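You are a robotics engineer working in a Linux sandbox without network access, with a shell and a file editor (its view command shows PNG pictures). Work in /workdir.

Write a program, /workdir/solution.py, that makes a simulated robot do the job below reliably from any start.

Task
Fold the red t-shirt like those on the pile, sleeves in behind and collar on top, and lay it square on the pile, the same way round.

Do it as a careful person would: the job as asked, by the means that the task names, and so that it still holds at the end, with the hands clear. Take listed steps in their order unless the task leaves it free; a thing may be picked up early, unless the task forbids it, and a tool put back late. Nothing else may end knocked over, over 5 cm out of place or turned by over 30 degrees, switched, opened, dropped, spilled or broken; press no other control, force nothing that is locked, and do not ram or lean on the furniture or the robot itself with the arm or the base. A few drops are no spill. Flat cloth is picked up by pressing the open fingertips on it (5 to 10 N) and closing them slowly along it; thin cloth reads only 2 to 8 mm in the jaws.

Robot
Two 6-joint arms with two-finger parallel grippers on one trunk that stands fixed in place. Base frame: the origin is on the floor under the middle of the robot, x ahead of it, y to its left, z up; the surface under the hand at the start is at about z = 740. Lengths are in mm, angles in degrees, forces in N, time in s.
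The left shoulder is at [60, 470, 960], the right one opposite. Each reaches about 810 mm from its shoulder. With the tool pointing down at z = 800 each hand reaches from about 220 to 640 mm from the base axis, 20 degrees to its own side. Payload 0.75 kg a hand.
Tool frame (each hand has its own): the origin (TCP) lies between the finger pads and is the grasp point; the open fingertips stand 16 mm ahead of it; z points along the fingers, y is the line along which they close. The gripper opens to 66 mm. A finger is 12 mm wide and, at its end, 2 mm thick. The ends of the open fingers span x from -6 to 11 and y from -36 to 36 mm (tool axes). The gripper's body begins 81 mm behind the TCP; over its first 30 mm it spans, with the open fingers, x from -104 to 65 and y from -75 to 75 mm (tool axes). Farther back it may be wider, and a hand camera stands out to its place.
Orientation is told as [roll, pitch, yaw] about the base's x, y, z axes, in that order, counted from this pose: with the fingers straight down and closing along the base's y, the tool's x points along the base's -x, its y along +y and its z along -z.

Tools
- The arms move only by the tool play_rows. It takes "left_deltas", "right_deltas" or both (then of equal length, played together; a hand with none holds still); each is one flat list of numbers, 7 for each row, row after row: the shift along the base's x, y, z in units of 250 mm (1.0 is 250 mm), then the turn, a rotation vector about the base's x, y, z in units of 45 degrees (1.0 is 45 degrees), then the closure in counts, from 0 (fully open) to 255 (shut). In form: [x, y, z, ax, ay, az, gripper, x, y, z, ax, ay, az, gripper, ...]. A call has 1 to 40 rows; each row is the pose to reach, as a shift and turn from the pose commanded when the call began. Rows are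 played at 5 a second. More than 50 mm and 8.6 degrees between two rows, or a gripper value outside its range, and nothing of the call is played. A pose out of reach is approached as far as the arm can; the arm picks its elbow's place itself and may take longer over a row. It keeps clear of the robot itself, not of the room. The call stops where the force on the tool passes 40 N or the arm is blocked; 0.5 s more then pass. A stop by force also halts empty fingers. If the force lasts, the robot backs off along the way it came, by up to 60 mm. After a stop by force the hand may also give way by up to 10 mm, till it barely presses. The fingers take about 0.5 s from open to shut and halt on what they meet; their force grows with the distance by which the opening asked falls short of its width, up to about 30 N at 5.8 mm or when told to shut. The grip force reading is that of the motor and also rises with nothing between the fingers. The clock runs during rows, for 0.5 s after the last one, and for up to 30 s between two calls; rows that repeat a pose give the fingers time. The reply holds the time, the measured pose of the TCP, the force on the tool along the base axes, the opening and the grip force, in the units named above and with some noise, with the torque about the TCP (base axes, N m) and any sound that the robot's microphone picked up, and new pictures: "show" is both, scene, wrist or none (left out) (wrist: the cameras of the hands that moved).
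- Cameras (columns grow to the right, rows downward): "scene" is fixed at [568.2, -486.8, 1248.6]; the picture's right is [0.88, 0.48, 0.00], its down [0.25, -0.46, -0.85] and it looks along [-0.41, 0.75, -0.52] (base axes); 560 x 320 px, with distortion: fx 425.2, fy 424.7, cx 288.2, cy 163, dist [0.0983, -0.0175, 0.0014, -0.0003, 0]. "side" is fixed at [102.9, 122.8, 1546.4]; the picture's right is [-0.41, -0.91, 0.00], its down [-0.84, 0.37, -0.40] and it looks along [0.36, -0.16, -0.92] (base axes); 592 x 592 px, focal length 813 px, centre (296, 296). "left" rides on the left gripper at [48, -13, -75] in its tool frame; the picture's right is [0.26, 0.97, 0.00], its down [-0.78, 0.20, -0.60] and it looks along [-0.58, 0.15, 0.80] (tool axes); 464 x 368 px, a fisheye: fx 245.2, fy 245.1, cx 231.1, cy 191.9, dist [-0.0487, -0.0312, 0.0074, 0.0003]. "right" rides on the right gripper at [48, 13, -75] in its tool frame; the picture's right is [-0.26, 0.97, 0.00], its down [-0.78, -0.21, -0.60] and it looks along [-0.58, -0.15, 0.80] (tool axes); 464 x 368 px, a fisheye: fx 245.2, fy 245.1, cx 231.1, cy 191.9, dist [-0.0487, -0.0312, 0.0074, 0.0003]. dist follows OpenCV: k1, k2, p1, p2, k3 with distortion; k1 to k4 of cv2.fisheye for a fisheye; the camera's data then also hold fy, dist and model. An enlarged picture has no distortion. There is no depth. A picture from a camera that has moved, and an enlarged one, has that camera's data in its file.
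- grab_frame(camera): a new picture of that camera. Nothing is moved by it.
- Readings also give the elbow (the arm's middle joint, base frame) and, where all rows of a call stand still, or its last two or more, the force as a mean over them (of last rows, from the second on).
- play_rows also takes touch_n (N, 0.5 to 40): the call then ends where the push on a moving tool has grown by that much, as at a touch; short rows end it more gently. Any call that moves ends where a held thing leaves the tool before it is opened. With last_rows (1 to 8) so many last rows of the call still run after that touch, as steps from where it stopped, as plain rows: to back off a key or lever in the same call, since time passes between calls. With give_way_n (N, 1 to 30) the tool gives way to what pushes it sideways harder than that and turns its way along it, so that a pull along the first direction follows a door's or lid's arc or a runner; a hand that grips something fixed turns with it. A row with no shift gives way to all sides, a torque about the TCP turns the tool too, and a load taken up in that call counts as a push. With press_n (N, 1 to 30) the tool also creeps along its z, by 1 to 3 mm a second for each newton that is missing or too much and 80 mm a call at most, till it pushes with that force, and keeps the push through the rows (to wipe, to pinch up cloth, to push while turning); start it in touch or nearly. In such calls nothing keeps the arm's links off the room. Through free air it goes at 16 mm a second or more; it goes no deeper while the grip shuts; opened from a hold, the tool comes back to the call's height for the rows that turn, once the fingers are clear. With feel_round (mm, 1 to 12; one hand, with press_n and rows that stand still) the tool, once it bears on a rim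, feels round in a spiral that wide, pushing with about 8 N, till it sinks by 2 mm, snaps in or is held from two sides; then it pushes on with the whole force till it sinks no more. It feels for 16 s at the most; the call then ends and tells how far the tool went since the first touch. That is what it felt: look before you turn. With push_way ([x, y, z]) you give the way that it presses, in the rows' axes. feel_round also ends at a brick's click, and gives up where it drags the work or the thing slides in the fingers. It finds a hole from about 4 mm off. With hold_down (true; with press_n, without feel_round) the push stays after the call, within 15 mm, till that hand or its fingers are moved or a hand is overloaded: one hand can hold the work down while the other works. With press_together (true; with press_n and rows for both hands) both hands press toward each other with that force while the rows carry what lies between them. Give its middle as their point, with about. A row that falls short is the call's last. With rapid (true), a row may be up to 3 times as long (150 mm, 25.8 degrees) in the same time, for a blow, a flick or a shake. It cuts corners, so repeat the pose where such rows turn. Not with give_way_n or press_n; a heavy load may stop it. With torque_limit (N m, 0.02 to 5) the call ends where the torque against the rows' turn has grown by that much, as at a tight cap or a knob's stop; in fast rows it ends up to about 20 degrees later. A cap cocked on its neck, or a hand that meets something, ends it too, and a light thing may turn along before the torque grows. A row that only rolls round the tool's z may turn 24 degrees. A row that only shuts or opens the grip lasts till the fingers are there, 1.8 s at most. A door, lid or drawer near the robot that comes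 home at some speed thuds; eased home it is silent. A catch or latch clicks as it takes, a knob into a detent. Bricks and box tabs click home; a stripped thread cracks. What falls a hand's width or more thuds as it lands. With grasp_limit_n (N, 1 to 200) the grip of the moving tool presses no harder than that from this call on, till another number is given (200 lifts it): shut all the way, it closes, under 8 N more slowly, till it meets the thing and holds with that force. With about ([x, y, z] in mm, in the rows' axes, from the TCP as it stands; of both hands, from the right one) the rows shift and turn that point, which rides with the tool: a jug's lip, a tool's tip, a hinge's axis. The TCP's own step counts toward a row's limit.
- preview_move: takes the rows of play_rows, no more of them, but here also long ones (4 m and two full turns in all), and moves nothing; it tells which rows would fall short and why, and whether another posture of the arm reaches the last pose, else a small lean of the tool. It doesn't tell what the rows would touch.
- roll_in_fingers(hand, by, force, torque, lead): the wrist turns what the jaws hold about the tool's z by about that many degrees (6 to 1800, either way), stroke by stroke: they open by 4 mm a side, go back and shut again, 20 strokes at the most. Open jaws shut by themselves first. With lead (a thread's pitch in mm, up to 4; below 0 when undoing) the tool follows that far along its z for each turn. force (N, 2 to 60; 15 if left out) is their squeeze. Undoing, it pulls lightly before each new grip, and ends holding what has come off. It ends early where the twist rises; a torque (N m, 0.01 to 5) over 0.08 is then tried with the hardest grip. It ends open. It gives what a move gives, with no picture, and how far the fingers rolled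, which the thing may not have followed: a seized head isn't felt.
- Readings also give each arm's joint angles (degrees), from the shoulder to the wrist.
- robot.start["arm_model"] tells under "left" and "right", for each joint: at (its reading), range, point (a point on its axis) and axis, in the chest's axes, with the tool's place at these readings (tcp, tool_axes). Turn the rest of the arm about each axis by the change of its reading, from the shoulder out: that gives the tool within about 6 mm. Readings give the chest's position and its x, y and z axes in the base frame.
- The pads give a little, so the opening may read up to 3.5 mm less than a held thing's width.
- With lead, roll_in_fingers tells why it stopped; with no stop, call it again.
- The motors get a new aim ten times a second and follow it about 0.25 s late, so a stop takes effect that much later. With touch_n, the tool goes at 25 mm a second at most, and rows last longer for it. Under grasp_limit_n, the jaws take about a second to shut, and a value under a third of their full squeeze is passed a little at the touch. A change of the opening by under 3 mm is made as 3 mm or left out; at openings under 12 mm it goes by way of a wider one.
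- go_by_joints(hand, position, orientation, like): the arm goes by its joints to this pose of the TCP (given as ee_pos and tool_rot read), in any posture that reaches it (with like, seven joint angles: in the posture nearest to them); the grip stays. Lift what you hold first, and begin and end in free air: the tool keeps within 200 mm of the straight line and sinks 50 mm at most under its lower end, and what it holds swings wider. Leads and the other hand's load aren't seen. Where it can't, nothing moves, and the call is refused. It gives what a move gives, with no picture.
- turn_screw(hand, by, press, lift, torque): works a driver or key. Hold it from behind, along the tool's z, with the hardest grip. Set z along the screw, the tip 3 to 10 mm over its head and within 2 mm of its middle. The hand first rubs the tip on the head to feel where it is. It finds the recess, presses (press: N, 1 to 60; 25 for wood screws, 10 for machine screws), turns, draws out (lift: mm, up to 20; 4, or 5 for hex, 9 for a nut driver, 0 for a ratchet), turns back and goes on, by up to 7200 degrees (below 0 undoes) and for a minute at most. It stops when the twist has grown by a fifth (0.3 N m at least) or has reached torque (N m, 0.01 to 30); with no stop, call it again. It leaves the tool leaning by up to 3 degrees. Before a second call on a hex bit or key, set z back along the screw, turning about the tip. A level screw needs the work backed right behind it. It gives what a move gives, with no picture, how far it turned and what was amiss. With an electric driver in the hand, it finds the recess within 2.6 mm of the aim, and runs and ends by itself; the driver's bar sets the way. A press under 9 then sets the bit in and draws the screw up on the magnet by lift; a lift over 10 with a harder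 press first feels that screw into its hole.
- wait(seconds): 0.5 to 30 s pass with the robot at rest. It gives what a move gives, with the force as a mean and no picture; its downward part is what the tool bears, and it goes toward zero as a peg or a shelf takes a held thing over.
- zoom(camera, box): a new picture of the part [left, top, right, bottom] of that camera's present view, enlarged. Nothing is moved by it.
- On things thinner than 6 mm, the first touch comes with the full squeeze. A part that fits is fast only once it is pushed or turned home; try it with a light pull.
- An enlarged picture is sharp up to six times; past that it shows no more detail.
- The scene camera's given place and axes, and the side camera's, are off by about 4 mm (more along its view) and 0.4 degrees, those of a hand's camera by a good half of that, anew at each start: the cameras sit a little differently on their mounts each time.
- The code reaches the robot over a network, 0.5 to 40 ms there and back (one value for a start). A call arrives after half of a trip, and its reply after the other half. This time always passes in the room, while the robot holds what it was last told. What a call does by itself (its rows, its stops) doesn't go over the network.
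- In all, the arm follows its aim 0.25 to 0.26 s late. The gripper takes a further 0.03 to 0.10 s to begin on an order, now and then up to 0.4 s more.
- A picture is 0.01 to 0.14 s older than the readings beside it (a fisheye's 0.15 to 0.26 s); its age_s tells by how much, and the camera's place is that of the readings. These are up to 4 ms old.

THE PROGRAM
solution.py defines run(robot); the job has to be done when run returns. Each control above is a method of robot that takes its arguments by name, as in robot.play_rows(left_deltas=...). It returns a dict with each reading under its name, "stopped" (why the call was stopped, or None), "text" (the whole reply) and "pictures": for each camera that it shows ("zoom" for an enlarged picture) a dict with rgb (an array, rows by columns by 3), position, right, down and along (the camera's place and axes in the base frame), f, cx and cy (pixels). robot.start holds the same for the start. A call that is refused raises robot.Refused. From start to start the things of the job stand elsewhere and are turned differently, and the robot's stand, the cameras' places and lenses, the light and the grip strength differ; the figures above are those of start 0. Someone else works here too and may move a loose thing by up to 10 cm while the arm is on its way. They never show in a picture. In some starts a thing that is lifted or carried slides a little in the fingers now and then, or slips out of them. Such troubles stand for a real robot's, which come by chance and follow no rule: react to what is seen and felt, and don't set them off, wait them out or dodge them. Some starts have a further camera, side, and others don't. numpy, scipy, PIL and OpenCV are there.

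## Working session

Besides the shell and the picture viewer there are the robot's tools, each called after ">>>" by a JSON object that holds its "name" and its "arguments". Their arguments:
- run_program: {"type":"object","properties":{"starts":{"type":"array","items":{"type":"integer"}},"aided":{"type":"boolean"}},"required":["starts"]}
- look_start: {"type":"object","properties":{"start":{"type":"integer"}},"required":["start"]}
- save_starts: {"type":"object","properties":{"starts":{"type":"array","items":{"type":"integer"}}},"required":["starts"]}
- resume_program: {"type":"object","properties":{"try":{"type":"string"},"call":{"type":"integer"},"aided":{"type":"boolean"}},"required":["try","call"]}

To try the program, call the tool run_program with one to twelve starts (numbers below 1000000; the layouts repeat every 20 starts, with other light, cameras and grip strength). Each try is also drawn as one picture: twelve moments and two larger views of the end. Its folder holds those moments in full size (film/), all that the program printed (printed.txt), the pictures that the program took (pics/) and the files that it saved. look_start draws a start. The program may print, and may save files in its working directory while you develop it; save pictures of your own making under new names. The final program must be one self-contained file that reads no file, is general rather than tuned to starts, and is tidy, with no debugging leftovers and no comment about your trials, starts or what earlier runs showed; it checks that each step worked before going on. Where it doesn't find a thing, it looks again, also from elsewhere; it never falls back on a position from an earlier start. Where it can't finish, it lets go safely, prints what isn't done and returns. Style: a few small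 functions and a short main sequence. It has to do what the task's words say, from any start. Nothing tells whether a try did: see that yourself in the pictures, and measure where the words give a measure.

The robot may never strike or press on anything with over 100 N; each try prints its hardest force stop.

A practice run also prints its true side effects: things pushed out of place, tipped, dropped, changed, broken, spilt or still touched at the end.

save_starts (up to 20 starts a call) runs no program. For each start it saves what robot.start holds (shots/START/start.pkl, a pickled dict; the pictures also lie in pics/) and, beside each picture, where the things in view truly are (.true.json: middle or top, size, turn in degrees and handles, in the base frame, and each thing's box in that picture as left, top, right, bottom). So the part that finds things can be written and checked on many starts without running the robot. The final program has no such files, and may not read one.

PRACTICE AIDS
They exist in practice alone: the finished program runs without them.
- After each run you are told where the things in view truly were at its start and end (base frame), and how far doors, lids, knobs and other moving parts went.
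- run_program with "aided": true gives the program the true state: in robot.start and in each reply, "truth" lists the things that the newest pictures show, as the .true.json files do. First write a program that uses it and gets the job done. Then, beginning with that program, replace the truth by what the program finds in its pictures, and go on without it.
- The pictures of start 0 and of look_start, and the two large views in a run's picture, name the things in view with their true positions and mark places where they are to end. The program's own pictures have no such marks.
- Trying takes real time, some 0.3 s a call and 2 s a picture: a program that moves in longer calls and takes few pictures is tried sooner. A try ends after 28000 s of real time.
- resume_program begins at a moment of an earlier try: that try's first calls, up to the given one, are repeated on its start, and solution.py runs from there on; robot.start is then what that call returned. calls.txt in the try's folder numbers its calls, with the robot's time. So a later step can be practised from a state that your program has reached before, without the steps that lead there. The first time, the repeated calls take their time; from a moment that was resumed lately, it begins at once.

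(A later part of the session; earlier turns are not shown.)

```bash
cd /workdir; cat dev/e17.py; echo ------; cat dev/a_base.py
```

```text
BASE=dict(s=0.84,arc1=0.65,b1=-4,b2=4,tw1=1.15,kgap=52,kbite=38,karc=0.9,kland=32,kb=31,kwide=4,slant=40,most=44,
  ctilt=10,cland=14,near=17,far=62,h0=103,ch=127,cpeak=0.5,nok=9,nforce=6,nover=3)
VAR=[dict(nforce=(4,7)[i%2],**({'noside':1} if i%3==0 else {})) for i in range(12)]
------
import re
from contextlib import suppress
from dataclasses import dataclass

import cv2
import numpy as np
from scipy.optimize import least_squares
from scipy.spatial.transform import Rotation as Rot

HANDS = ('left', 'right')
SIDE = {'left': 1, 'right': -1}
OTHER = {'left': 'right', 'right': 'left'}
TABLE, PILE_TOP = 741.0, 800.0
PLATFORM_X, PLATFORM_Z = 180.0, 832.0      # front edge of the robot's own stand
FINGERS_DOWN = Rot.from_matrix(np.diag([-1.0, 1.0, -1.0]))
KEEP = np.nan
EMPTY = 0.6                                # fingers that read less hold nothing
UP = np.array([0.0, 0.0, 1.0])
TIP, WRIST, FOREARM = 16.0, 216.0, 292.0   # TCP to fingertips, fingertips to wrist, wrist to elbow

# Half the outline of a T-shirt, hem to neck: (along from the hem, across from the middle).
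HALF_SHIRT = np.array([(0, 166), (265, 166), (247, 205), (343, 260), (407, 143),
                       (444, 50), (436, 29), (433, 0)], float)
# The same for a folded one, from its middle, and its length and width.
HALF_FOLDED = np.array([(-114.5, 84), (92, 94.5), (114.5, 48), (106, 28), (103, 0)])
FOLDED = np.array([229.0, 189.0])
CREASE = 84.0                              # from the shirt's middle to where a side is folded
GYRATION = 78.0                            # of a packet's friction about its middle
TRAILING = 158.0                           # a towed packet swings about a point this far behind the hand


class Trouble(Exception):
    """A step did not work."""


# ---------------------------------------------------------------- geometry

def vec(*values):
    return np.array(values, float)


def unit(v):
    return v / (np.linalg.norm(v) + 1e-9)


def at(xy, height=0.0):
    return vec(xy[0], xy[1], TABLE + height)


def turned(v, angle):
    c, s = np.cos(np.radians(angle)), np.sin(np.radians(angle))
    return np.asarray(v, float) @ np.array([[c, s], [-s, c]])


def place(pose, points):
    """Points of a thing's own frame in the base frame; pose is (x, y, degrees)."""
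    return turned(points, pose[2]) + pose[:2]


def heading(v):
    return np.degrees(np.arctan2(v[1], v[0]))


def joined(right, left):
    """A counter-clockwise outline from its two halves."""
    return np.r_[right * (1, -1), left[-2::-1]]


def wrapped(angle):
    return (angle + 180) % 360 - 180


# ---------------------------------------------------------------- arms

def shoulder(hand):
    return vec(60, 470 * SIDE[hand], 960)


def swing(hand, tip):
    """How the arm is swung about its upright axis to be at this place."""
    return Rot.from_euler('z', heading(tip - shoulder(hand)), degrees=True)


def fingers(rot):
    return (rot * FINGERS_DOWN).apply([0, 0, 1])


def leaning(lean):
    """The turn that tips the wrist along `lean`, by as many degrees as that is long."""
    return Rot.from_rotvec(np.radians(lean) @ np.array([[0, 1, 0], [-1, 0, 0]]))


def to(tip=(KEEP,) * 3, yaw=KEEP, lean=(KEEP,) * 2, gap=KEEP, rows=1):
    """A waypoint of a hand's fingertips, reached in `rows` rows or more."""
    return np.r_[tip, yaw, lean, gap, rows]


class Arms:
    """Both arms, driven by waypoints."""

    def __init__(self, robot):
        self.robot = robot
        self.reading = robot.start
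        self.fixed_cameras = [c for c in robot.start['pictures'] if c not in HANDS]
        self.skew = {h: Rot.identity() for h in HANDS}     # true turn of a tool against its reading
        self.sent, self.aim = {}, {}
        for h in HANDS:
            self.take_stock(h, self.gap(h))

    def take_stock(self, hand, gap):
        """Takes the measured pose for the commanded one."""
        tip, rot = self.sent[hand] = self.tip(hand), self.rot(hand)
        rot = self.skew_at(hand, tip) * rot
        wrist = -fingers(rot)
        lean = unit(wrist[:2]) * np.degrees(np.arccos(min(wrist[2], 1)))
        self.aim[hand] = np.r_[tip, np.degrees((leaning(lean).inv() * rot).as_rotvec()[2]), lean, gap]

    def rot(self, hand):
        return Rot.from_euler('xyz', self.reading[hand + '_tool_rot'], degrees=True)

    def tip(self, hand):
        return vec(*self.reading[hand + '_ee_pos']) + TIP * fingers(self.rot(hand))

    def gap(self, hand):
        return self.reading[hand + '_finger_gap']

    def push(self, hand):
        return self.reading[hand + '_wrist_force'][2]

    def lag(self, hand):
        return self.tip(hand) - self.aim[hand][:3]

    def skew_at(self, hand, tip):
        return swing(hand, tip) * self.skew[hand] * swing(hand, tip).inv()

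    def reaching(self, hand, tip, lean, way):
        """`lean`, with as much added along `way` as the arm needs to get the fingertips to tip."""
        leans = lean + np.arange(0, 45, 0.25)[:, None] * way
        x, y, up = (tip - shoulder(hand) - WRIST * fingers(self.skew_at(hand, tip).inv() * leaning(leans))).T
        out = np.maximum(np.hypot(x, y), 400)
        beyond = np.maximum(np.hypot(out, up) - 582, np.hypot(out - 299, np.minimum(up - 60, 0)) - FOREARM)
        return leans[np.argmin(np.maximum(beyond, 0))]

    def stretch(self, hand, xy):
        """By how many degrees the tool has to lean to touch the table at xy."""
        return np.linalg.norm(self.reaching(hand, at(xy), np.zeros(2), unit(shoulder(hand)[:2] - xy)))

    def posture(self, hand, aim):
        """Fingertips and turn of the tool for an aim, leaning clear of the stand and into reach."""
        tip, yaw, lean = vec(max(aim[0], PLATFORM_X + 20), *aim[1:3]), aim[3], aim[4:6].copy()
        crowding = PLATFORM_X + 86 - tip[0] - max(tip[2] - TABLE - 25, 0) / 2
        lean[0] = max(lean[0], 0.42 * crowding)
        lean = self.reaching(hand, tip, lean, unit((shoulder(hand) - tip)[:2]))
        return tip, self.skew_at(hand, tip).inv() * leaning(lean) * Rot.from_euler('z', yaw, degrees=True)

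    def rows(self, paths):
        """For each hand, the aims of rows that are short enough and lead through its waypoints."""
        aims = {h: [self.aim[h]] for h in paths}
        for waypoints in zip(*paths.values()):
            goals = {h: np.where(np.isnan(w[:7]), aims[h][-1], w[:7]) for h, w in zip(paths, waypoints)}
            count = int(np.ceil(max(w[7] for w in waypoints)))
            while True:
                steps = {h: np.linspace(aims[h][-1], goals[h], count + 1) for h in paths}
                poses = [[self.sent[h] if len(aims[h]) == 1 else self.posture(h, steps[h][0])]
                         + [self.posture(h, aim) for aim in steps[h][1:]] for h in paths]
                longest = max(max(np.linalg.norm(b[0] - a[0]) / 45, np.degrees((b[1] * a[1].inv()).magnitude()) / 8.3)
                              for row in poses for a, b in zip(row, row[1:]))
                if longest < 1 or count > 60:
                    break
                count = max(count + 1, int(count * longest))
            for h in paths:
                aims[h] += list(steps[h][1:])
        return {h: aims[h][1:] for h in paths}

    def deltas(self, hand, aims):
        tip0, rot0 = self.sent[hand]
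        flat = []
        for aim in aims:
            tip, rot = self.posture(hand, aim)
            flat += ((tip - tip0 - TIP * (fingers(rot) - fingers(rot0))) / 250).tolist()
            flat += (np.degrees((rot * rot0.inv()).as_rotvec()) / 45).tolist()
            flat.append(int(round(255 * (1 - np.clip(aim[6], 0, 66) / 66))))
        return flat

    def move(self, paths, holding=()):
        """Plays the hands' waypoints together; those in `holding` must keep their cloth."""
        for _ in range(8):
            rows = self.rows(paths)
            done = self.play({h: rows[h][:40] for h in rows})
            if holding and (self.reading['stopped'] or min(self.gap(h) for h in holding) < EMPTY):
                raise Trouble('the cloth slipped from the fingers')
            paths = {h: [np.r_[aim, 1] for aim in rows[h][done:]] for h in rows}
            if not any(paths.values()):
                return
        raise Trouble('an arm could not follow its way')

    def play(self, aims):
        """One call. Gives the number of rows that are done with."""
        self.reading = self.robot.play_rows(**{h + '_deltas': self.deltas(h, aims[h]) for h in aims})
        stop, text = self.reading['stopped'], self.reading['text']
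        cut = re.search(r'(?:stopped in|as far as the arm can:) row (\d+)', text)
        for h in aims:
            self.aim[h] = aims[h][:int(cut[1]) if cut else None][-1]
            self.sent[h] = self.posture(h, self.aim[h])
            if stop or cut:
                self.take_stock(h, self.aim[h][6])
        if stop and 'left the tool' not in text:
            raise Trouble(f'an arm was stopped ({stop})')
        return int(cut[1]) - bool(stop) if cut else len(aims[h])

    def picture(self, camera):
        pic = dict(self.robot.grab_frame(camera=camera)['pictures'][camera])
        if camera in HANDS:
            pic.update(hand=camera, tip=self.tip(camera))
            pic = moved_camera(pic, np.r_[0, 0, 0, self.skew_at(camera, pic['tip']).as_rotvec()])
        pic['map'] = cloth_map(pic['rgb'])
        return pic


# ---------------------------------------------------------------- seeing

def cloth_map(rgb):
    """Per pixel: +1 on red cloth, -1 on the bare top, 0 on what is dark, such as the robot."""
    rgb = cv2.GaussianBlur(rgb.astype(np.float32), (0, 0), 0.7) + 4
    red = np.log(rgb) @ np.float32([1, -1.5, 0.5])
    lit = rgb[..., 0] > 0.42 * np.percentile(rgb[..., 0], 85)
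    low, high = np.percentile(red[lit], [3, 97])
    for _ in range(6):
        split = low + np.clip((high - low) / 2, 0.13, 0.24)
        above = red[lit] > split
        low, high = np.median(red[lit][~above]), np.median(red[lit][above]) if above.any() else high
    return (np.clip((red - split) / (0.6 * (split - low)), -1, 1) * lit).astype(np.float32)


def moved_camera(pic, change):
    """The picture with its camera shifted by change[:3] and turned by change[3:]."""
    turn = Rot.from_rotvec(change[3:]).as_matrix()
    pivot = np.asarray(pic.get('tip', pic['position']), float)
    return {**pic, 'position': pivot + turn @ (pic['position'] - pivot) + change[:3],
            **{axis: turn @ pic[axis] for axis in ('right', 'down', 'along')}}


def camera_axes(pic):
    return np.array([pic['right'], pic['down'], pic['along']], float)


def pixels(pic, points):
    x, y, z = np.moveaxis((points - pic['position']) @ camera_axes(pic).T, -1, 0)
    off_axis = np.hypot(x, y) + 1e-9
    angle = np.arctan2(off_axis, z)
    if pic.get('model') == 'fisheye':
        scale = angle * np.polyval([*pic['dist'][3::-1], 1], angle ** 2) / off_axis
        x, y, seen = x * scale, y * scale, angle < 1.05
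    else:
        k1, k2, p1, p2, k3 = pic.get('dist', np.zeros(5))
        x, y, seen = x / np.maximum(z, 1), y / np.maximum(z, 1), angle < 0.85
        r2 = x * x + y * y
        scale = np.polyval([k3, k2, k1, 1], r2)
        x, y = (x * scale + 2 * p1 * x * y + p2 * (r2 + 2 * x * x),
                y * scale + 2 * p2 * x * y + p1 * (r2 + 2 * y * y))
    cx, _, cz = pic['position']
    over_stand = points[..., 0] + (cx - points[..., 0]) * (PLATFORM_Z - points[..., 2]) / (cz - points[..., 2])
    seen &= (over_stand > PLATFORM_X + 4) | (cx > PLATFORM_X)
    u, v = pic['f'] * x + pic['cx'] - 0.5, pic.get('fy', pic['f']) * y + pic['cy'] - 0.5
    return np.where(seen, u, -9).astype(np.float32), v.astype(np.float32)


def cloth_at(pic, xy, z):
    """The cloth map at a 2-D array of places at height z; 0 where the camera doesn't see."""
    points = np.dstack([xy, np.broadcast_to(z, xy.shape[:2])])
    return cv2.remap(pic['map'], *pixels(pic, points), cv2.INTER_LINEAR)


def rim(polygon, counts=None, spacing=12.0):
    """Points along a counter-clockwise polygon, their outward normals and their number per side."""
    sides = np.roll(polygon, -1, 0) - polygon
    lengths = np.linalg.norm(sides, axis=1)
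    if counts is None:
        counts = np.maximum(np.round(lengths / spacing).astype(int) - 1, 0)
    side = np.repeat(np.arange(len(polygon)), counts)
    share = np.concatenate([np.arange(1, n + 1) / (n + 1) for n in counts])
    normals = sides[:, ::-1] * (1, -1) / lengths[:, None]
    return polygon[side] + sides[side] * share[:, None], normals[side], counts


def edge_offsets(pic, points, normals, z, span):
    """How far out along each normal the nearest edge of cloth lies; nan where none is seen."""
    steps = np.arange(-span - 8, span + 8.5)
    value = cloth_at(pic, points[:, None] + normals[:, None] * steps[:, None], z)
    mean = cv2.blur(value, (7, 1))
    here, beyond = value[:, 8:-8], value[:, 9:-7]
    edge = (mean[:, 3:-13] > 0.6) & (mean[:, 13:-3] < -0.6) & (here >= 0) & (beyond < 0)
    nearest = np.argmin(np.where(edge, abs(steps[8:-8]), np.inf), axis=1)
    offsets = steps[8:-8] + here / np.maximum(here - beyond, 1e-6)
    return np.where(edge.any(1), offsets[np.arange(len(points)), nearest], np.nan)


def fit(outline, guess, spread, pics, z, spans=(40, 16, 8)):
    """Fits outline(parameters) to the edges in the pictures, with each camera free to sit a
    little off. Gives the parameters, the pictures set right and the share of the rim seen."""
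    n, counts = len(guess), rim(outline(guess))[2]
    prior = np.r_[guess, np.zeros(6 * len(pics))]
    scale = np.concatenate([spread] + [[4, 4, 4, .04, .04, .04] if 'hand' in pic else [3, 3, 3, .006, .006, .006]
                                       for pic in pics])

    def unpack(free):
        values = prior + free * scale
        return values[:n], [moved_camera(pic, c) for pic, c in zip(pics, values[n:].reshape(-1, 6))]

    def misses(free, sightings, noise):
        values, views = unpack(free)
        points, normals, _ = rim(outline(values), counts)
        out = [free]
        for view, (seen, rays) in zip(views, sightings):
            rays, eye = rays @ camera_axes(view), view['position']
            hits = eye[:2] + rays[:, :2] * (z - eye[2]) / rays[:, 2:]
            miss = np.sum((hits - points[seen]) * normals[seen], axis=1) / noise
            out.append(0.5 * miss / (1 + miss ** 2) ** 0.25)
        return np.concatenate(out)

    free = np.zeros(len(prior))
    for span in spans:
        values, views = unpack(free)
        points, normals, _ = rim(outline(values), counts)
        sightings = []
        for view in views:
            offsets = edge_offsets(view, points, normals, z, span)
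            seen = np.isfinite(offsets)
            hits = np.c_[(points + normals * offsets[:, None])[seen], np.full(seen.sum(), z)]
            sightings.append((seen, (hits - view['position']) @ camera_axes(view).T))
        free = least_squares(misses, free, args=(sightings, span / 8), max_nfev=15).x
    return (*unpack(free), np.any([seen for seen, _ in sightings], axis=0).mean())


def rough_pose(shape, pics, z, box, angles):
    """The pose in box (x0, x1, y0, y1) at which the polygon `shape` best covers red cloth."""
    cell, half = 6.0, 55
    xs, ys = (np.arange(lo - half * cell, hi + half * cell, cell) for lo, hi in (box[:2], box[2:]))
    grid = np.dstack(np.meshgrid(xs, ys))
    top = np.clip(sum(cloth_at(pic, grid, z) for pic in pics), -1, 1)
    middle = (shape.min(0) + shape.max(0)) / 2
    best = (-np.inf, None)
    for angle in angles:
        inside = np.zeros((2 * half + 1,) * 2, np.float32)
        cv2.fillPoly(inside, [np.int32(np.round(turned(shape - middle, angle) / cell + half))], 1)
        scores = cv2.matchTemplate(top, 2 * inside - cv2.dilate(inside, np.ones((11, 11))), cv2.TM_CCORR)
        _, score, _, (i, j) = cv2.minMaxLoc(scores)
        if score > best[0]:
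            best = (score, vec(*(grid[j + half, i + half] - turned(middle, angle)), angle))
    return best[1]


def near_shift(pic, polygon, point, z):
    """How far the outline lies, around this point of it, from where it is thought to be."""
    points, normals, _ = rim(polygon, spacing=4)
    near = np.linalg.norm(points - point, axis=1) < 70
    points, normals, change = points[near], normals[near], np.zeros(3)
    arm = points - point
    effect = np.c_[normals, (arm[:, 0] * normals[:, 1] - arm[:, 1] * normals[:, 0]) / 100]
    for span in (25, 10):
        expected = effect @ change
        offsets = expected + edge_offsets(pic, points + normals * expected[:, None], normals, z, span)
        seen = np.isfinite(offsets)
        if seen.sum() < 5:
            return None
        weight = 1 / (1 + (np.linalg.norm(arm, axis=1) / 25) ** 2)[seen]
        change = least_squares(lambda c: np.r_[(effect[seen] @ c - offsets[seen]) * weight, c / 15],
                               change, loss='soft_l1').x
    return change[:2]
```

```bash
cd /workdir; cat dev/b_act.py
```

```text
# ---------------------------------------------------------------- the things

def folded_corner(across):
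    """Where a side's crease meets the shoulder, which the fold draws down a little."""
    return vec(np.interp(across, HALF_SHIRT[5:2:-1, 1], HALF_SHIRT[5:2:-1, 0]) - 9, across)


class Shirt:
    """The shirt's pose and, for each folded side, its half width at the hem and at the shoulder."""

    def __init__(self, pose, sides):
        self.pose, self.sides = pose, sides

    @property
    def z(self):
        return TABLE + 1 + 1.5 * len(self.sides)

    def shape(self, sides=None):
        halves = {h: HALF_SHIRT for h in HANDS}
        for h, (near, far) in (sides or self.sides).items():
            halves[h] = np.array([(0, near), folded_corner(far), *HALF_SHIRT[5:]])
        return joined(halves['right'], halves['left'])

    def corner(self, hand):
        return folded_corner(self.sides[hand][1]) * (1, SIDE[hand])

    def outline(self):
        return place(self.pose, self.shape())

    def locate(self, pics, anywhere=False):
        def sides(values):
            return dict(zip(self.sides, values[3:].reshape(-1, 2)))

        pose = rough_pose(self.shape(), pics, self.z, (280, 620, -220, 220), self.pose[2] + np.arange(-30, 31, 5) * (1 + anywhere))
        values, views, seen = fit(lambda v: place(v, self.shape(sides(v))),
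                                  np.concatenate([pose, *self.sides.values()]),
                                  np.r_[25, 25, 5, [20, 20] * len(self.sides)], pics, self.z)
        self.pose, self.sides = values[:3], sides(values)
        return views, seen


class Packet:
    """A folded shirt: the pose of its middle, heading for the collar, its size and its height."""

    def __init__(self, pose, z):
        self.pose, self.size, self.z = pose, vec(*FOLDED, 0), z

    @staticmethod
    def shape(size):
        half = HALF_FOLDED * size[:2] / FOLDED
        half[0, 1] += size[2]
        return joined(half, half)

    def outline(self):
        return place(self.pose, self.shape(self.size))

    def locate(self, pics, anywhere=False):
        (x, y, angle), (far, turn) = self.pose, (190, 45) if anywhere else (70, 25)
        pose = rough_pose(self.shape(self.size), pics, self.z, (x - far, x + far, y - far, y + far),
                          angle + np.arange(-turn, turn + 1, 5))
        views, seen = self.refine(pose, pics)
        if anywhere and self.quarter_turns(views):
            return self.refine(self.pose + (0, 0, 90 * self.quarter_turns(views)), pics)
        return views, seen

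    def refine(self, pose, pics):
        values, views, seen = fit(lambda v: place(v, self.shape(v[3:])), np.r_[pose, FOLDED, 0],
                                  vec(25, 25, 5, 15, 15, 8), pics, self.z, (24, 12, 8))
        self.pose, self.size = values[:3], values[3:]
        return views, seen

    def quarter_turns(self, pics):
        """A packet is nearly square, but its print lies away from the collar: how far the pose is off."""
        grid = np.dstack(np.meshgrid(*[np.arange(-81, 82, 3.0)] * 2))
        out = np.linalg.norm(grid, axis=2)
        printed = sum(cloth_at(pic, place(self.pose, grid), self.z) < 0 for pic in pics) * (out > 50) * (out < 82)
        middle = np.tensordot(printed, grid) / (printed.sum() + 40)
        P['print'] = middle, printed.sum()
        return round(heading(-middle) / 90) if np.linalg.norm(middle) > 20 else 0


def survey(arms, thing, anywhere=False):
    """Finds the thing on the table. The unfolded shirt also shows how each tool is truly turned."""
    pics = []
    for (x, y, z), gap, enough in (((300, 200, 1010), 66, 0.88), ((380, 220, 1000), 0, 0.75)):
        arms.move({h: [to((x, y * SIDE[h], z), 0, (0, 0), gap), to(rows=2)] for h in HANDS})
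        pics = pics[:2] + [arms.picture(c) for c in (*HANDS, *arms.fixed_cameras)]
        views, seen = thing.locate(pics, anywhere)
        if seen > enough:
            break
    else:
        raise Trouble('the shirt does not lie as it should')
    if isinstance(thing, Shirt):
        for pic, view in zip(pics[:2], views):
            frame = swing(pic['hand'], pic['tip'])
            change = Rot.from_matrix(camera_axes(view).T @ camera_axes(pic))
            arms.skew[pic['hand']] = frame.inv() * change * frame * arms.skew[pic['hand']]
    return thing


def look_down(arms, xy, height=260, yaw=0, lean=22):
    arms.move({'right': [to(at(xy + vec(3 * lean, 0), height), yaw, (lean, 0), 66), to(rows=2)]})
    return arms.picture('right')


def find_pile(arms):
    """Looks for the pile beside the shirt, then measures it from close by."""
    for spot in (vec(355, -420), vec(280, -380), vec(450, -500)):
        pile = Packet(vec(*spot, 0), PILE_TOP - 11)
        pics = [look_down(arms, spot)]
        if pile.locate(pics, anywhere=True)[1] > 0.4 and pile.pose[1] < -230:
            pics += [look_down(arms, place(pile.pose, near), height, pile.pose[2], 0)
                     for near, height in (((-60, -60), 110), ((0, 0), 180))]
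            if pile.locate(pics)[1] > 0.7:
                return pile
    raise Trouble('the pile is not found')


# ---------------------------------------------------------------- handling cloth

@dataclass
class Grip:
    """How a hand pinches a rim. Places and angles are the cloth's own."""
    edge: np.ndarray
    inward: np.ndarray
    yaw: float
    gap: float = 38          # opening of the fingers
    bite: float = 24         # how far inside the rim the inner finger lands
    tilt: float = 4          # lean that sets the outer finger lower
    stay: float = 0          # 0: the fingers close on their middle, 1: on the inner one
    thickness: float = 1     # what a good hold reads at least

    def held(self):
        return self.edge + self.inward * self.bite


@dataclass
class Flight:
    """How a hand lays what it holds over a crease."""
    arc: float               # height, as a share of the distance to the crease
    landing: float           # height at which it lets go
    beyond: float = 0
    roundness: float = 1.5
    twist: float = 1
    lean: tuple = (0, 0)
    wide: float = 0
    sweep: float = 24


def slide(arms, thing, pose, spots, level=-3, taut=2):
    """Presses shut fingertips down to level on the spots (hand: place on the thing, yaw),
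    draws the thing over the table to pose and sees that it got there."""
    middle = np.mean([spot for spot, _ in spots.values()], axis=0)
    start, end = place(thing.pose, middle), place(pose, middle)
    end = end + 9 * unit(end - start)
    turn = pose[2] - thing.pose[2]

    def waypoint(h, t, height, rows=1):
        spot, yaw = spots[h]
        spot = spot - middle + unit(spot - middle) * taut * min(1, 6 * t)
        tip = at(start + (end - start) * t + turned(spot, thing.pose[2] + turn * t), level + height)
        return to(tip, yaw + turn * t, (0, 0), 0, rows)

    steps = np.linspace(0, 1, int(max(np.linalg.norm(end - start) / 16, abs(turn) / 5, 3)) + 1)
    arms.move({h: [waypoint(h, 0, 110), waypoint(h, 0, 23, 3), waypoint(h, 0, 0, 3), to()]
               + [waypoint(h, t, 0) for t in steps[1:]] + [to(), waypoint(h, 1, 110, 3)] for h in spots})
    thing.pose = pose
    miss = survey(arms, thing).pose - pose
    if np.linalg.norm(miss[:2]) > 55 or abs(miss[2]) > 15:
        raise Trouble('the shirt did not follow the fingers')
    return thing


def bear_down(arms, hands, force=6):
    """Lowers those of the hands that don't yet press with this force."""
    for _ in range(3):
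        light = [h for h in hands if arms.push(h) < force]
        if light:
            arms.move({h: [to(arms.aim[h][:3] - UP * min(force + 3 - arms.push(h), 8), rows=2)] for h in light})


def pinch_once(arms, thing, grips, hover):
    """Looks closely at each rim, presses on it and closes. Gives how far it lay from where thought."""
    edge, inward, half, mid, lean, shifts = {}, {}, {}, {}, {}, {}
    for h, g in grips.items():
        edge[h], inward[h] = place(thing.pose, g.edge), turned(g.inward, thing.pose[2])
        half[h] = turned((g.gap / 2, 0), g.tilt)
        mid[h] = at(edge[h] + inward[h] * (g.bite - half[h][0]), half[h][1])
        along = turned(inward[h], 90)
        along *= np.sign(along @ (shoulder(h) - mid[h])[:2])
        lean[h] = arms.reaching(h, mid[h] - np.r_[along * 6, 12], -inward[h] * g.tilt, along)
    arms.move({h: [to(mid[h] + UP * hover, g.yaw + thing.pose[2], lean[h], g.gap), to(mid[h] + UP * (thing.z - TABLE + 35), rows=2), to(rows=2)]
               for h, g in grips.items()})
    for h in grips:
        shifts[h] = near_shift(arms.picture(h), thing.outline(), edge[h], thing.z)
        if shifts[h] is None:
            raise Trouble('the rim is not where it was seen')
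        mid[h] += np.r_[shifts[h], 0]
    for heights in ((32, 16), (5, -6)):
        lags = {h: np.minimum(arms.lag(h), (np.inf, np.inf, 0)) for h in grips}
        arms.move({h: [to(mid[h] - lags[h] + UP * z, rows=2) for z in heights] for h in grips})
    bear_down(arms, grips)
    shut = {h: vec(*(inward[h] * half[h][0] * g.stay), -0.8 * half[h][1]) for h, g in grips.items()}
    arms.move({h: [to(arms.aim[h][:3] + shut[h], gap=0, rows=5), to()] for h in grips})
    arms.move({h: [to(at(mid[h] + shut[h], 10), rows=2)] for h in grips})
    return shifts


def pinch(arms, thing, grips):
    """Pinches till each hand holds its rim, with a deeper bite after a miss."""
    shifts, todo = {}, grips
    for hover, tilt in ((110, -3), (60, 6), (60, 0)):
        shifts.update(pinch_once(arms, thing, todo, hover))
        todo = {h: g for h, g in todo.items() if arms.gap(h) < (g.thickness if tilt else 1)}
        if not todo:
            return shifts
        for h, g in todo.items():
            if arms.gap(h) > EMPTY:
                let_go(arms, {h: -25 * turned(g.inward, thing.pose[2])}, 40)
            g.gap, g.bite, g.tilt = min(g.gap + 6, 66), g.bite + 4, g.tilt + tilt
    raise Trouble('the cloth could not be pinched')


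def let_go(arms, sweeps, rise=100):
    """Opens, sweeps the pinched rim flat and rises."""
    tips = {h: arms.aim[h][:3] + np.r_[sweep, 8] for h, sweep in sweeps.items()}
    arms.move({h: [to(gap=min(arms.gap(h) + 20, 66)), to(tip, rows=3), to(tip + UP * rise, lean=(0, 0), rows=3)] for h, tip in tips.items()})


def mirrored(vector, way):
    return vector - 2 * way * (vector @ way)


def drift_of_hem(arms, shirt):
    """How far the hem lies to one side of where it is thought to be."""
    corners = {h: place(shirt.pose, (0, s * shirt.sides[h][0])) for h, s in SIDE.items()}
    shifts = [near_shift(arms.picture(h), shirt.outline(), corners[h], shirt.z) for h in HANDS]
    note('drift', shifts)
    shifts = [shift for shift in shifts if shift is not None]
    if not shifts:
        raise Trouble('the hem is not where it was seen')
    return np.mean(shifts, axis=0) * (0, 1)


def fold(arms, shirt, grips, flights, crease, pose, steps=14, carry=14, drift=None):
    """Pinches two places of the rim, draws the shirt to pose and lays them over the crease,
    which is given as a point and the way across it. `drift` tells in flight how to mend the aim."""
    shifts = pinch(arms, shirt, grips)
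    way = turned(crease[1], pose[2])
    pull, over, sweeps = {}, {}, {}
    for h, g in grips.items():
        f, inward = flights[h], turned(g.inward, pose[2])
        radius = (crease[0] - g.held()) @ crease[1]
        a = place(pose, g.held() + (0, f.wide * SIDE[h]))
        a, b = a + shifts[h], a + way * (2 * radius + f.beyond) + (shifts[h] if not drift else (shifts[h] - shifts[OTHER[h]]) / 4)
        yaw, twist = g.yaw + pose[2], 2 * f.twist * wrapped(heading(way) - heading(inward))
        pull[h] = [to(at(a, carry), yaw, (0, 0), rows=max(np.linalg.norm(at(a) - arms.aim[h][:3]) / 20, 2))]
        over[h] = np.array([to(at(a + (b - a) * t, radius * f.arc * (1 - abs(2 * t - 1) ** f.roundness) + carry + (f.landing - carry) * t),
                            yaw + twist * t, vec(*f.lean) * t) for t in np.linspace(0, 1, steps + 1)[1:]])
        sweeps[h] = -f.sweep * mirrored(inward, way)
    arms.move(pull, holding=grips)
    shirt.pose = pose
    try:
        if drift:
            flown = round(0.6 * steps)
            arms.move({h: over[h][:flown] for h in over}, holding=grips)
            mend = np.linspace(0.4, 1, steps - flown)[:, None] * np.r_[drift(arms, shirt), np.zeros(6)]
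            over = {h: over[h][flown:] + mend for h in over}
        arms.move(over, holding=grips)
    except Trouble:
        arms.move(pull)
        raise
    let_go(arms, sweeps)


def fold_side(arms, shirt, hand):
    """Folds that hand's side of the shirt, with its sleeve, onto the back."""
    s, other = SIDE[hand], OTHER[hand]
    if shirt.sides:
        slide(arms, shirt, vec(229, -112 * s, 0), {other: (vec(320, -10), 0), hand: (vec(70, -8), 0)})
    else:
        slide(arms, shirt, vec(228, -100 * s, 0), {other: (vec(325, -170 * s), 0), hand: (vec(70, -75 * s), 0)})
    cuff = HALF_SHIRT[2:4] * (1, s)
    along = unit(cuff[1] - cuff[0])
    grips = {hand: Grip(cuff[0] + P['s'] * (cuff[1] - cuff[0]), turned(along, -90 * s), heading(along)),
             other: Grip(vec(26, s * HALF_SHIRT[0, 1]), vec(0, -s), 0)}
    flights = {hand: Flight(P['arc1'], 19 + 5 * len(shirt.sides), beyond=P['b1'], twist=P['tw1']),
               other: Flight(0.8, 16, beyond=P['b2'], lean=(0, -25 * s))}
    fold(arms, shirt, grips, flights, (vec(0, s * CREASE), vec(0, -s)), vec(199, 0, 0))
    return survey(arms, Shirt(shirt.pose, {**shirt.sides, hand: vec(CREASE, CREASE)}))


def fold_collar(arms, shirt):
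    """Lays the shoulders onto the hem, along the strip's own middle line."""
    if max(arms.stretch(h, place(shirt.pose, shirt.corner(h))) for h in HANDS) > P['most']:
        slide(arms, shirt, vec(188, -12, 0), {'left': (vec(70, 0), 0), 'right': (vec(330, 0), 0)})
    hem_offset, top_offset = (shirt.sides['left'] - shirt.sides['right']) / 2
    axis = unit(vec(420, top_offset - hem_offset))
    pose = vec(*place(shirt.pose, axis * (245 - shirt.pose[0])), shirt.pose[2])
    grips, flights = {}, {}
    for h, s in SIDE.items():
        slant = P['slant'] * s - shirt.pose[2]
        grips[h] = Grip(shirt.corner(h), turned((-1, 0), slant), 90 * s + slant,
                        gap=P['kgap'], bite=P['kbite'], stay=0.4, thickness=2.2)
        flights[h] = Flight(P['karc'], P['kland'], beyond=P['kb'], roundness=2, twist=0.6, lean=(0, 15 * s), wide=P['kwide'])
    fold(arms, shirt, grips, flights, (vec(0, hem_offset) + 216 * axis, -axis), pose, 22, 18, drift_of_hem)
    return survey(arms, Packet(vec(*place(pose, (100, hem_offset)), pose[2] + 180), TABLE + 12))


def turn_round(arms, packet):
    """Turns the packet across, pressing on opposite corners, so that a crease corner faces the right arm."""
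    pose = vec(470, -30, 87)
    halfway = (packet.pose[2] + pose[2]) / 2
    corners = np.array([(-1, -1), (1, -1), (1, 1), (-1, 1)]) * (FOLDED / 2 - (42, 32)) - (6, 0)
    corner = min(corners, key=lambda c: abs(wrapped(heading(c) + halfway - 85)))
    yaw = wrapped(heading(corner) + packet.pose[2] - 90)
    return slide(arms, packet, pose, {'left': (corner, yaw), 'right': (-corner - (12, 0), yaw)}, level=-1, taut=3)


def trail(start, end, held, count=50):
    """Plans how to tow a packet by its point `held`, so that it trails from pose start to pose end.
    It swings round on the table, so as to go up the pile as straight as the arm's reach allows."""
    share = (np.arange(count) + 0.5) / count
    corner = place(end, FOLDED / 2)

    def follow(plan):
        length = plan[0] * 100
        steer = np.interp(share, np.linspace(0, 1, len(plan) - 1), plan[1:])
        turns = np.sin(steer) * length / count / TRAILING
        ways = np.radians(start[2] + heading(held)) + np.cumsum(turns) - turns / 2 + steer
        path = place(start, held) + np.cumsum(np.c_[np.cos(ways), np.sin(ways)], axis=0) * length / count
        return path, start[2] + np.degrees(np.cumsum(turns)), np.degrees(steer), length * (share[-1] - share)

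    def flaws(plan):
        path, angles, steer, to_go = follow(plan)
        reach = np.linalg.norm(path - shoulder('right')[:2], axis=1)
        before, aside = turned(path - corner, -end[2] - heading(FOLDED)).T
        swing_aloft = 0.1 * (np.interp(-270, -to_go, angles) - end[2]) - 6.5
        return np.r_[path[-1] - place(end, held - (17, 7)), 2 * (angles[-1] - swing_aloft - end[2]),
                     np.maximum(reach - 715, 0) / 3, 3 * np.diff(plan[1:]), plan[0] / 2,
                     (steer / np.interp(to_go, (220, 400), (P['near'], P['far']))) ** 3,
                     np.minimum(aside, 0) / 20 * np.exp(-(before / 50) ** 2)]

    plans = [least_squares(flaws, np.r_[length, np.linspace(first, -0.8, 6), -0.4, -0.2, -0.2]) for length, first in ((6, 0), (9, 0.8))]
    path, angles, steer, to_go = follow(min(plans, key=lambda plan: plan.cost).x)
    rest = to_go[np.argmin(np.linalg.norm(path - corner, axis=1))]
    heights = np.interp(to_go, (0, rest * P['cpeak'], rest + 20, rest + 140), (PILE_TOP - TABLE + P['cland'], P['ch'], P['h0'], 14))
    P['steer'], P['k'] = steer, np.argmin(np.linalg.norm(path - corner, axis=1))
    return [at(p, z) for p, z in zip(path, heights)], angles


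def stack(arms, packet):
    """Takes the packet by a corner of its crease and tows it up onto the pile."""
    pile = find_pile(arms)
    grip = Grip(packet.shape(packet.size)[0], unit(vec(1, 1)), -45, gap=58, bite=44, tilt=P['ctilt'], stay=0.3, thickness=4)
    pinch(arms, packet, {'right': grip})
    tips, angles = trail(packet.pose, pile.pose, grip.held())
    note('tow', packet.pose, pile.pose, grip.held(), P['steer'][::5], 'turn at corner', angles[P['k']] - pile.pose[2])
    try:
        arms.move({'right': [to(tip, grip.yaw + angle, (0, 0)) for tip, angle in zip(tips, angles)]}, holding=['right'])
    except Trouble:
        angle = arms.aim['right'][3] - grip.yaw
        packet.pose = vec(*(arms.tip('right')[:2] - turned(grip.held(), angle)), angle)
        raise
    let_go(arms, {'right': -32 * turned(grip.inward, pile.pose[2])})
    return pile


def top_of(arms, pile):
    """How the new shirt lies on the pile."""
    top = Packet(pile.pose, PILE_TOP + 16)
    if top.locate([look_down(arms, pile.pose[:2]), look_down(arms, pile.pose[:2], 200, pile.pose[2], 0)])[1] < 0.5:
        raise Trouble('it is not seen on the pile')
    return top


def best_spot(top, pose):
    """The place from which one fingertip draws the packet most nearly to pose."""
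    shift, turn = turned(pose[:2] - top.pose[:2], -top.pose[2]), np.radians(pose[2] - top.pose[2])
    spots = rim(np.array([(-1, -1), (1, -1), (1, 1), (-1, 1)]) * (45, 55) + (10, 0))[0]
    levers = turned(spots, 90)
    strokes = shift + turn * levers
    spins = np.sum(levers * strokes, axis=1) / (GYRATION ** 2 + np.sum(spots ** 2, axis=1))
    left_over = abs(spins - turn) * np.hypot(np.linalg.norm(spots, axis=1), GYRATION)
    leading = np.sum(spots * strokes, axis=1) / np.linalg.norm(strokes, axis=1)
    return spots[np.argmin(left_over - leading / 15)]


def nudge(arms, top, pose):
    """Presses one fingertip on the packet and draws it, however much the arm gives, to pose."""
    spot = best_spot(top, pose)
    start = place(top.pose, spot)
    stroke = place(pose, spot) - start
    note('nudge', spot, turned(stroke, -pose[2]))
    above = PILE_TOP - TABLE
    arms.move({'right': [to(at(start, above + 110), pose[2], (0, 0), 0), to(at(start, above + 35), rows=3), to(at(start, above + 6), rows=3), to()]})
    bear_down(arms, ['right'], P['nforce'])
    end = arms.tip('right')[:2] + unit(stroke) * min(np.linalg.norm(stroke) + P['nover'], 25)
    for _ in range(3):
        to_go = end - arms.tip('right')[:2]
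        if to_go @ unit(stroke) > 3:
            arms.move({'right': [to(arms.aim['right'][:3] + np.r_[to_go, 0], rows=3), to()]})
    here = arms.tip('right')
    arms.move({'right': [to(here, rows=2), to(here + UP * 100, rows=3)]})


def square_up(arms, pile):
    """Nudges the new shirt till it lies square on the pile."""
    goal = vec(*place(pile.pose, (-7, -4)), pile.pose[2] - 1)
    for nudges_left in (2, 1, 0):
        top = top_of(arms, pile)
        off = np.linalg.norm(top.outline() - place(goal, top.shape(top.size)), axis=1).max()
        note('off', round(off))
        if off < P['nok'] or not nudges_left:
            break
        nudge(arms, top, goal)
    if off > 25:
        raise Trouble('it does not lie square on the pile')


# ---------------------------------------------------------------- the job

def stand_clear(arms):
    """Lets go where the hands are and raises them."""
    arms.move({h: [to(gap=max(arms.aim[h][6], 24), rows=2), to((KEEP, KEEP, max(arms.aim[h][2], 920)), rows=4)] for h in HANDS})


def insist(step, arms, thing, *details):
    """Does a step. After a mishap it lets go and, if the thing still lies as before, begins anew."""
    for _ in range(2):
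        try:
            return step(arms, thing, *details)
        except Trouble as trouble:
            print(f'{step.__name__}: {trouble}; trying again')
            stand_clear(arms)
            survey(arms, thing, anywhere=True)
    return step(arms, thing, *details)


def run(robot):
    arms, undone = Arms(robot), 'The shirt is not folded'
    try:
        shirt = survey(arms, Shirt(vec(200, 0, 0), {}), anywhere=True)
        shirt = insist(fold_side, arms, shirt, 'right')
        shirt = insist(fold_side, arms, shirt, 'left')
        packet = insist(fold_collar, arms, shirt)
        undone = 'The shirt is folded but not stacked as it should be'
        packet = insist(turn_round, arms, packet)
        square_up(arms, insist(stack, arms, packet))
        print('The shirt is folded and lies on the pile.')
    except (Trouble, robot.Refused) as trouble:
        print(f'{undone}: {trouble}.')
        with suppress(Trouble, robot.Refused):
            stand_clear(arms)
```

```bash
cd /workdir; cat dev/c_dev.py; cat dev/mk.py; ls runs | tail -20
```

```text
import time, builtins, traceback, sys
np.set_printoptions(precision=1, suppress=True, linewidth=220)
def note(*a):
    with open('log.txt','a') as f: builtins.print(*a,file=f)
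def snap(arms,*cams):
    for c in cams:
        if c in HANDS or c in arms.fixed_cameras: arms.picture(c)
T0=time.time(); TR={}
def truth(arms,which):
    if which!='folded' and 'red' in TR: t=TR['red']; note('TRUE red',{k:t[k] for k in t if k not in('name','box')})
    if which!='red' and 'top' in TR: t=TR['top']; note('TRUE top',t['centre'],t['yaw']+90,t['tilt'])
_picture=Arms.picture
def picture(s,camera):
    g=s.robot.grab_frame
    class R:
        def grab_frame(_,camera):
            r=g(camera=camera)
            for t in r.get('truth') or []:
                if t['name'].startswith('red'): TR['red']=t
                if t['name'].startswith('folded') and t['centre'][2]>783: TR['top']=t
            return r
    real=s.robot; s.robot=R()
    try: return _picture(s,camera)
    finally: s.robot=real
Arms.picture=picture
_play=Arms.play
def play(s,aims):
    try: return _play(s,aims)
    finally:
        l=s.reading; fr=sys._getframe(2)
        for h in aims: note(f"  {fr.f_code.co_name}:{fr.f_lineno} t={l['time_s']:.1f}/{time.time()-T0:.0f} {h[0]} aim={s.aim[h][:6]} lag={s.lag(h)} F={l[h+'_wrist_force']} gap={s.gap(h)}")
        x=[x for x in l['text'].split('\n') if x and not x.startswith(('left_','right_','time_s','chest','left joints','right joints'))]
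        if x: note('   >>',l['stopped'],x)
Arms.play=play
def _logged(cls):
    loc=cls.locate
    def locate(s,pics,anywhere=False):
        v,seen=loc(s,pics,anywhere); note('survey' if s.z<770 else 'pile',s.pose,getattr(s,'sides',None),getattr(s,'size',None),'seen',round(seen,2)); truth(None,'red' if s.z<770 else 'both' if s.z>805 else 'folded'); return v,seen
    cls.locate=locate
_logged(Shirt); _logged(Packet)
_po=pinch_once
def pinch_once(arms,thing,grips,hover):
    r=_po(arms,thing,grips,hover)
    for h in grips: note('pinch',h,arms.gap(h),'shift',r[h],'lean',arms.aim[h][4:6],'skew',np.degrees(arms.skew[h].as_rotvec()))
    return r
def variant(robot): return VARIANT.get(tuple(int(round(v)) for v in robot.start['pictures']['scene']['position'][:2]),0)
P={}

def print(*a): note('PRINT',*a); builtins.print(*a)
_run=run
def run(robot):
    v=VAR[variant(robot)]; P.update(BASE); P.update(v); note(v)
    if P.get('noside'):
        _i=Arms.__init__
        def init(s,r):
            _i(s,r); s.fixed_cameras=[c for c in s.fixed_cameras if c!='side']
        Arms.__init__=init
        _p=Arms.picture
        def pic(s,c):
            r=_p(s,c)
            if c=='scene': _p(s,'side')
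            return r
        Arms.picture=pic
    try: _run(robot)
    except Exception: note(traceback.format_exc()); print('CRASH')
_cp=square_up
def square_up(arms,pile):
    try: _cp(arms,pile)
    finally:
        truth(arms,'both')
        arms.move({'right':[to(at(pile.pose[:2]+turned((-40,-130),pile.pose[2]),170),pile.pose[2]+90,turned((0,-25),pile.pose[2])),to(rows=2)]}); snap(arms,'right')

_fc=fold_collar
def fold_collar(arms,shirt):
    note('stretch',[arms.stretch(h, place(shirt.pose, shirt.corner(h))) for h in HANDS]); return _fc(arms,shirt)
import sys,pickle
# mk.py lib exp starts...
lib,exp=sys.argv[1:3]; keys={}
for n,i in enumerate(sys.argv[3:]):
    s=pickle.load(open(f'/workdir/shots/{i}/start.pkl','rb')); keys[tuple(int(round(v)) for v in s['pictures']['scene']['position'][:2])]=n
open('/workdir/solution.py','w').write(''.join(open('/workdir/dev/'+l).read()+'\n' for l in lib.split(','))+f'\nVARIANT={keys!r}\n'+open('/workdir/dev/'+exp).read())
020_start24
020_start27
020_start28
020_start29
020_start30
020_start31
020_start32
020_start37
021_start14
021_start18
021_start22
021_start23
021_start24
021_start27
021_start28
021_start29
021_start30
021_start31
021_start32
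021_start37
```

```bash
cd /workdir; sed -i 's/most=44/most=36/' dev/e17.py; python3 dev/mk.py a_base.py,b_act.py,c_dev.py e17.py 20 21 25 26 35 39 50 52 55 57 59 13; cd dev; timeout 500 python3 mock.py 20 2>&1 | tail -5; grep -c . log.txt; tail -3 ../solution.py
```

```text
The shirt is folded and lies on the pile.
20 time 138 calls 106 pile [ 411. -410.    0.]
BASE=dict(s=0.84,arc1=0.65,b1=-4,b2=4,tw1=1.15,kgap=52,kbite=38,karc=0.9,kland=32,kb=31,kwide=4,slant=40,most=36,
  ctilt=10,cland=14,near=17,far=62,h0=103,ch=127,cpeak=0.5,nok=9,nforce=6,nover=3)
VAR=[dict(nforce=(4,7)[i%2],**({'noside':1} if i%3==0 else {})) for i in range(12)]grep: log.txt: No such file or directory
```

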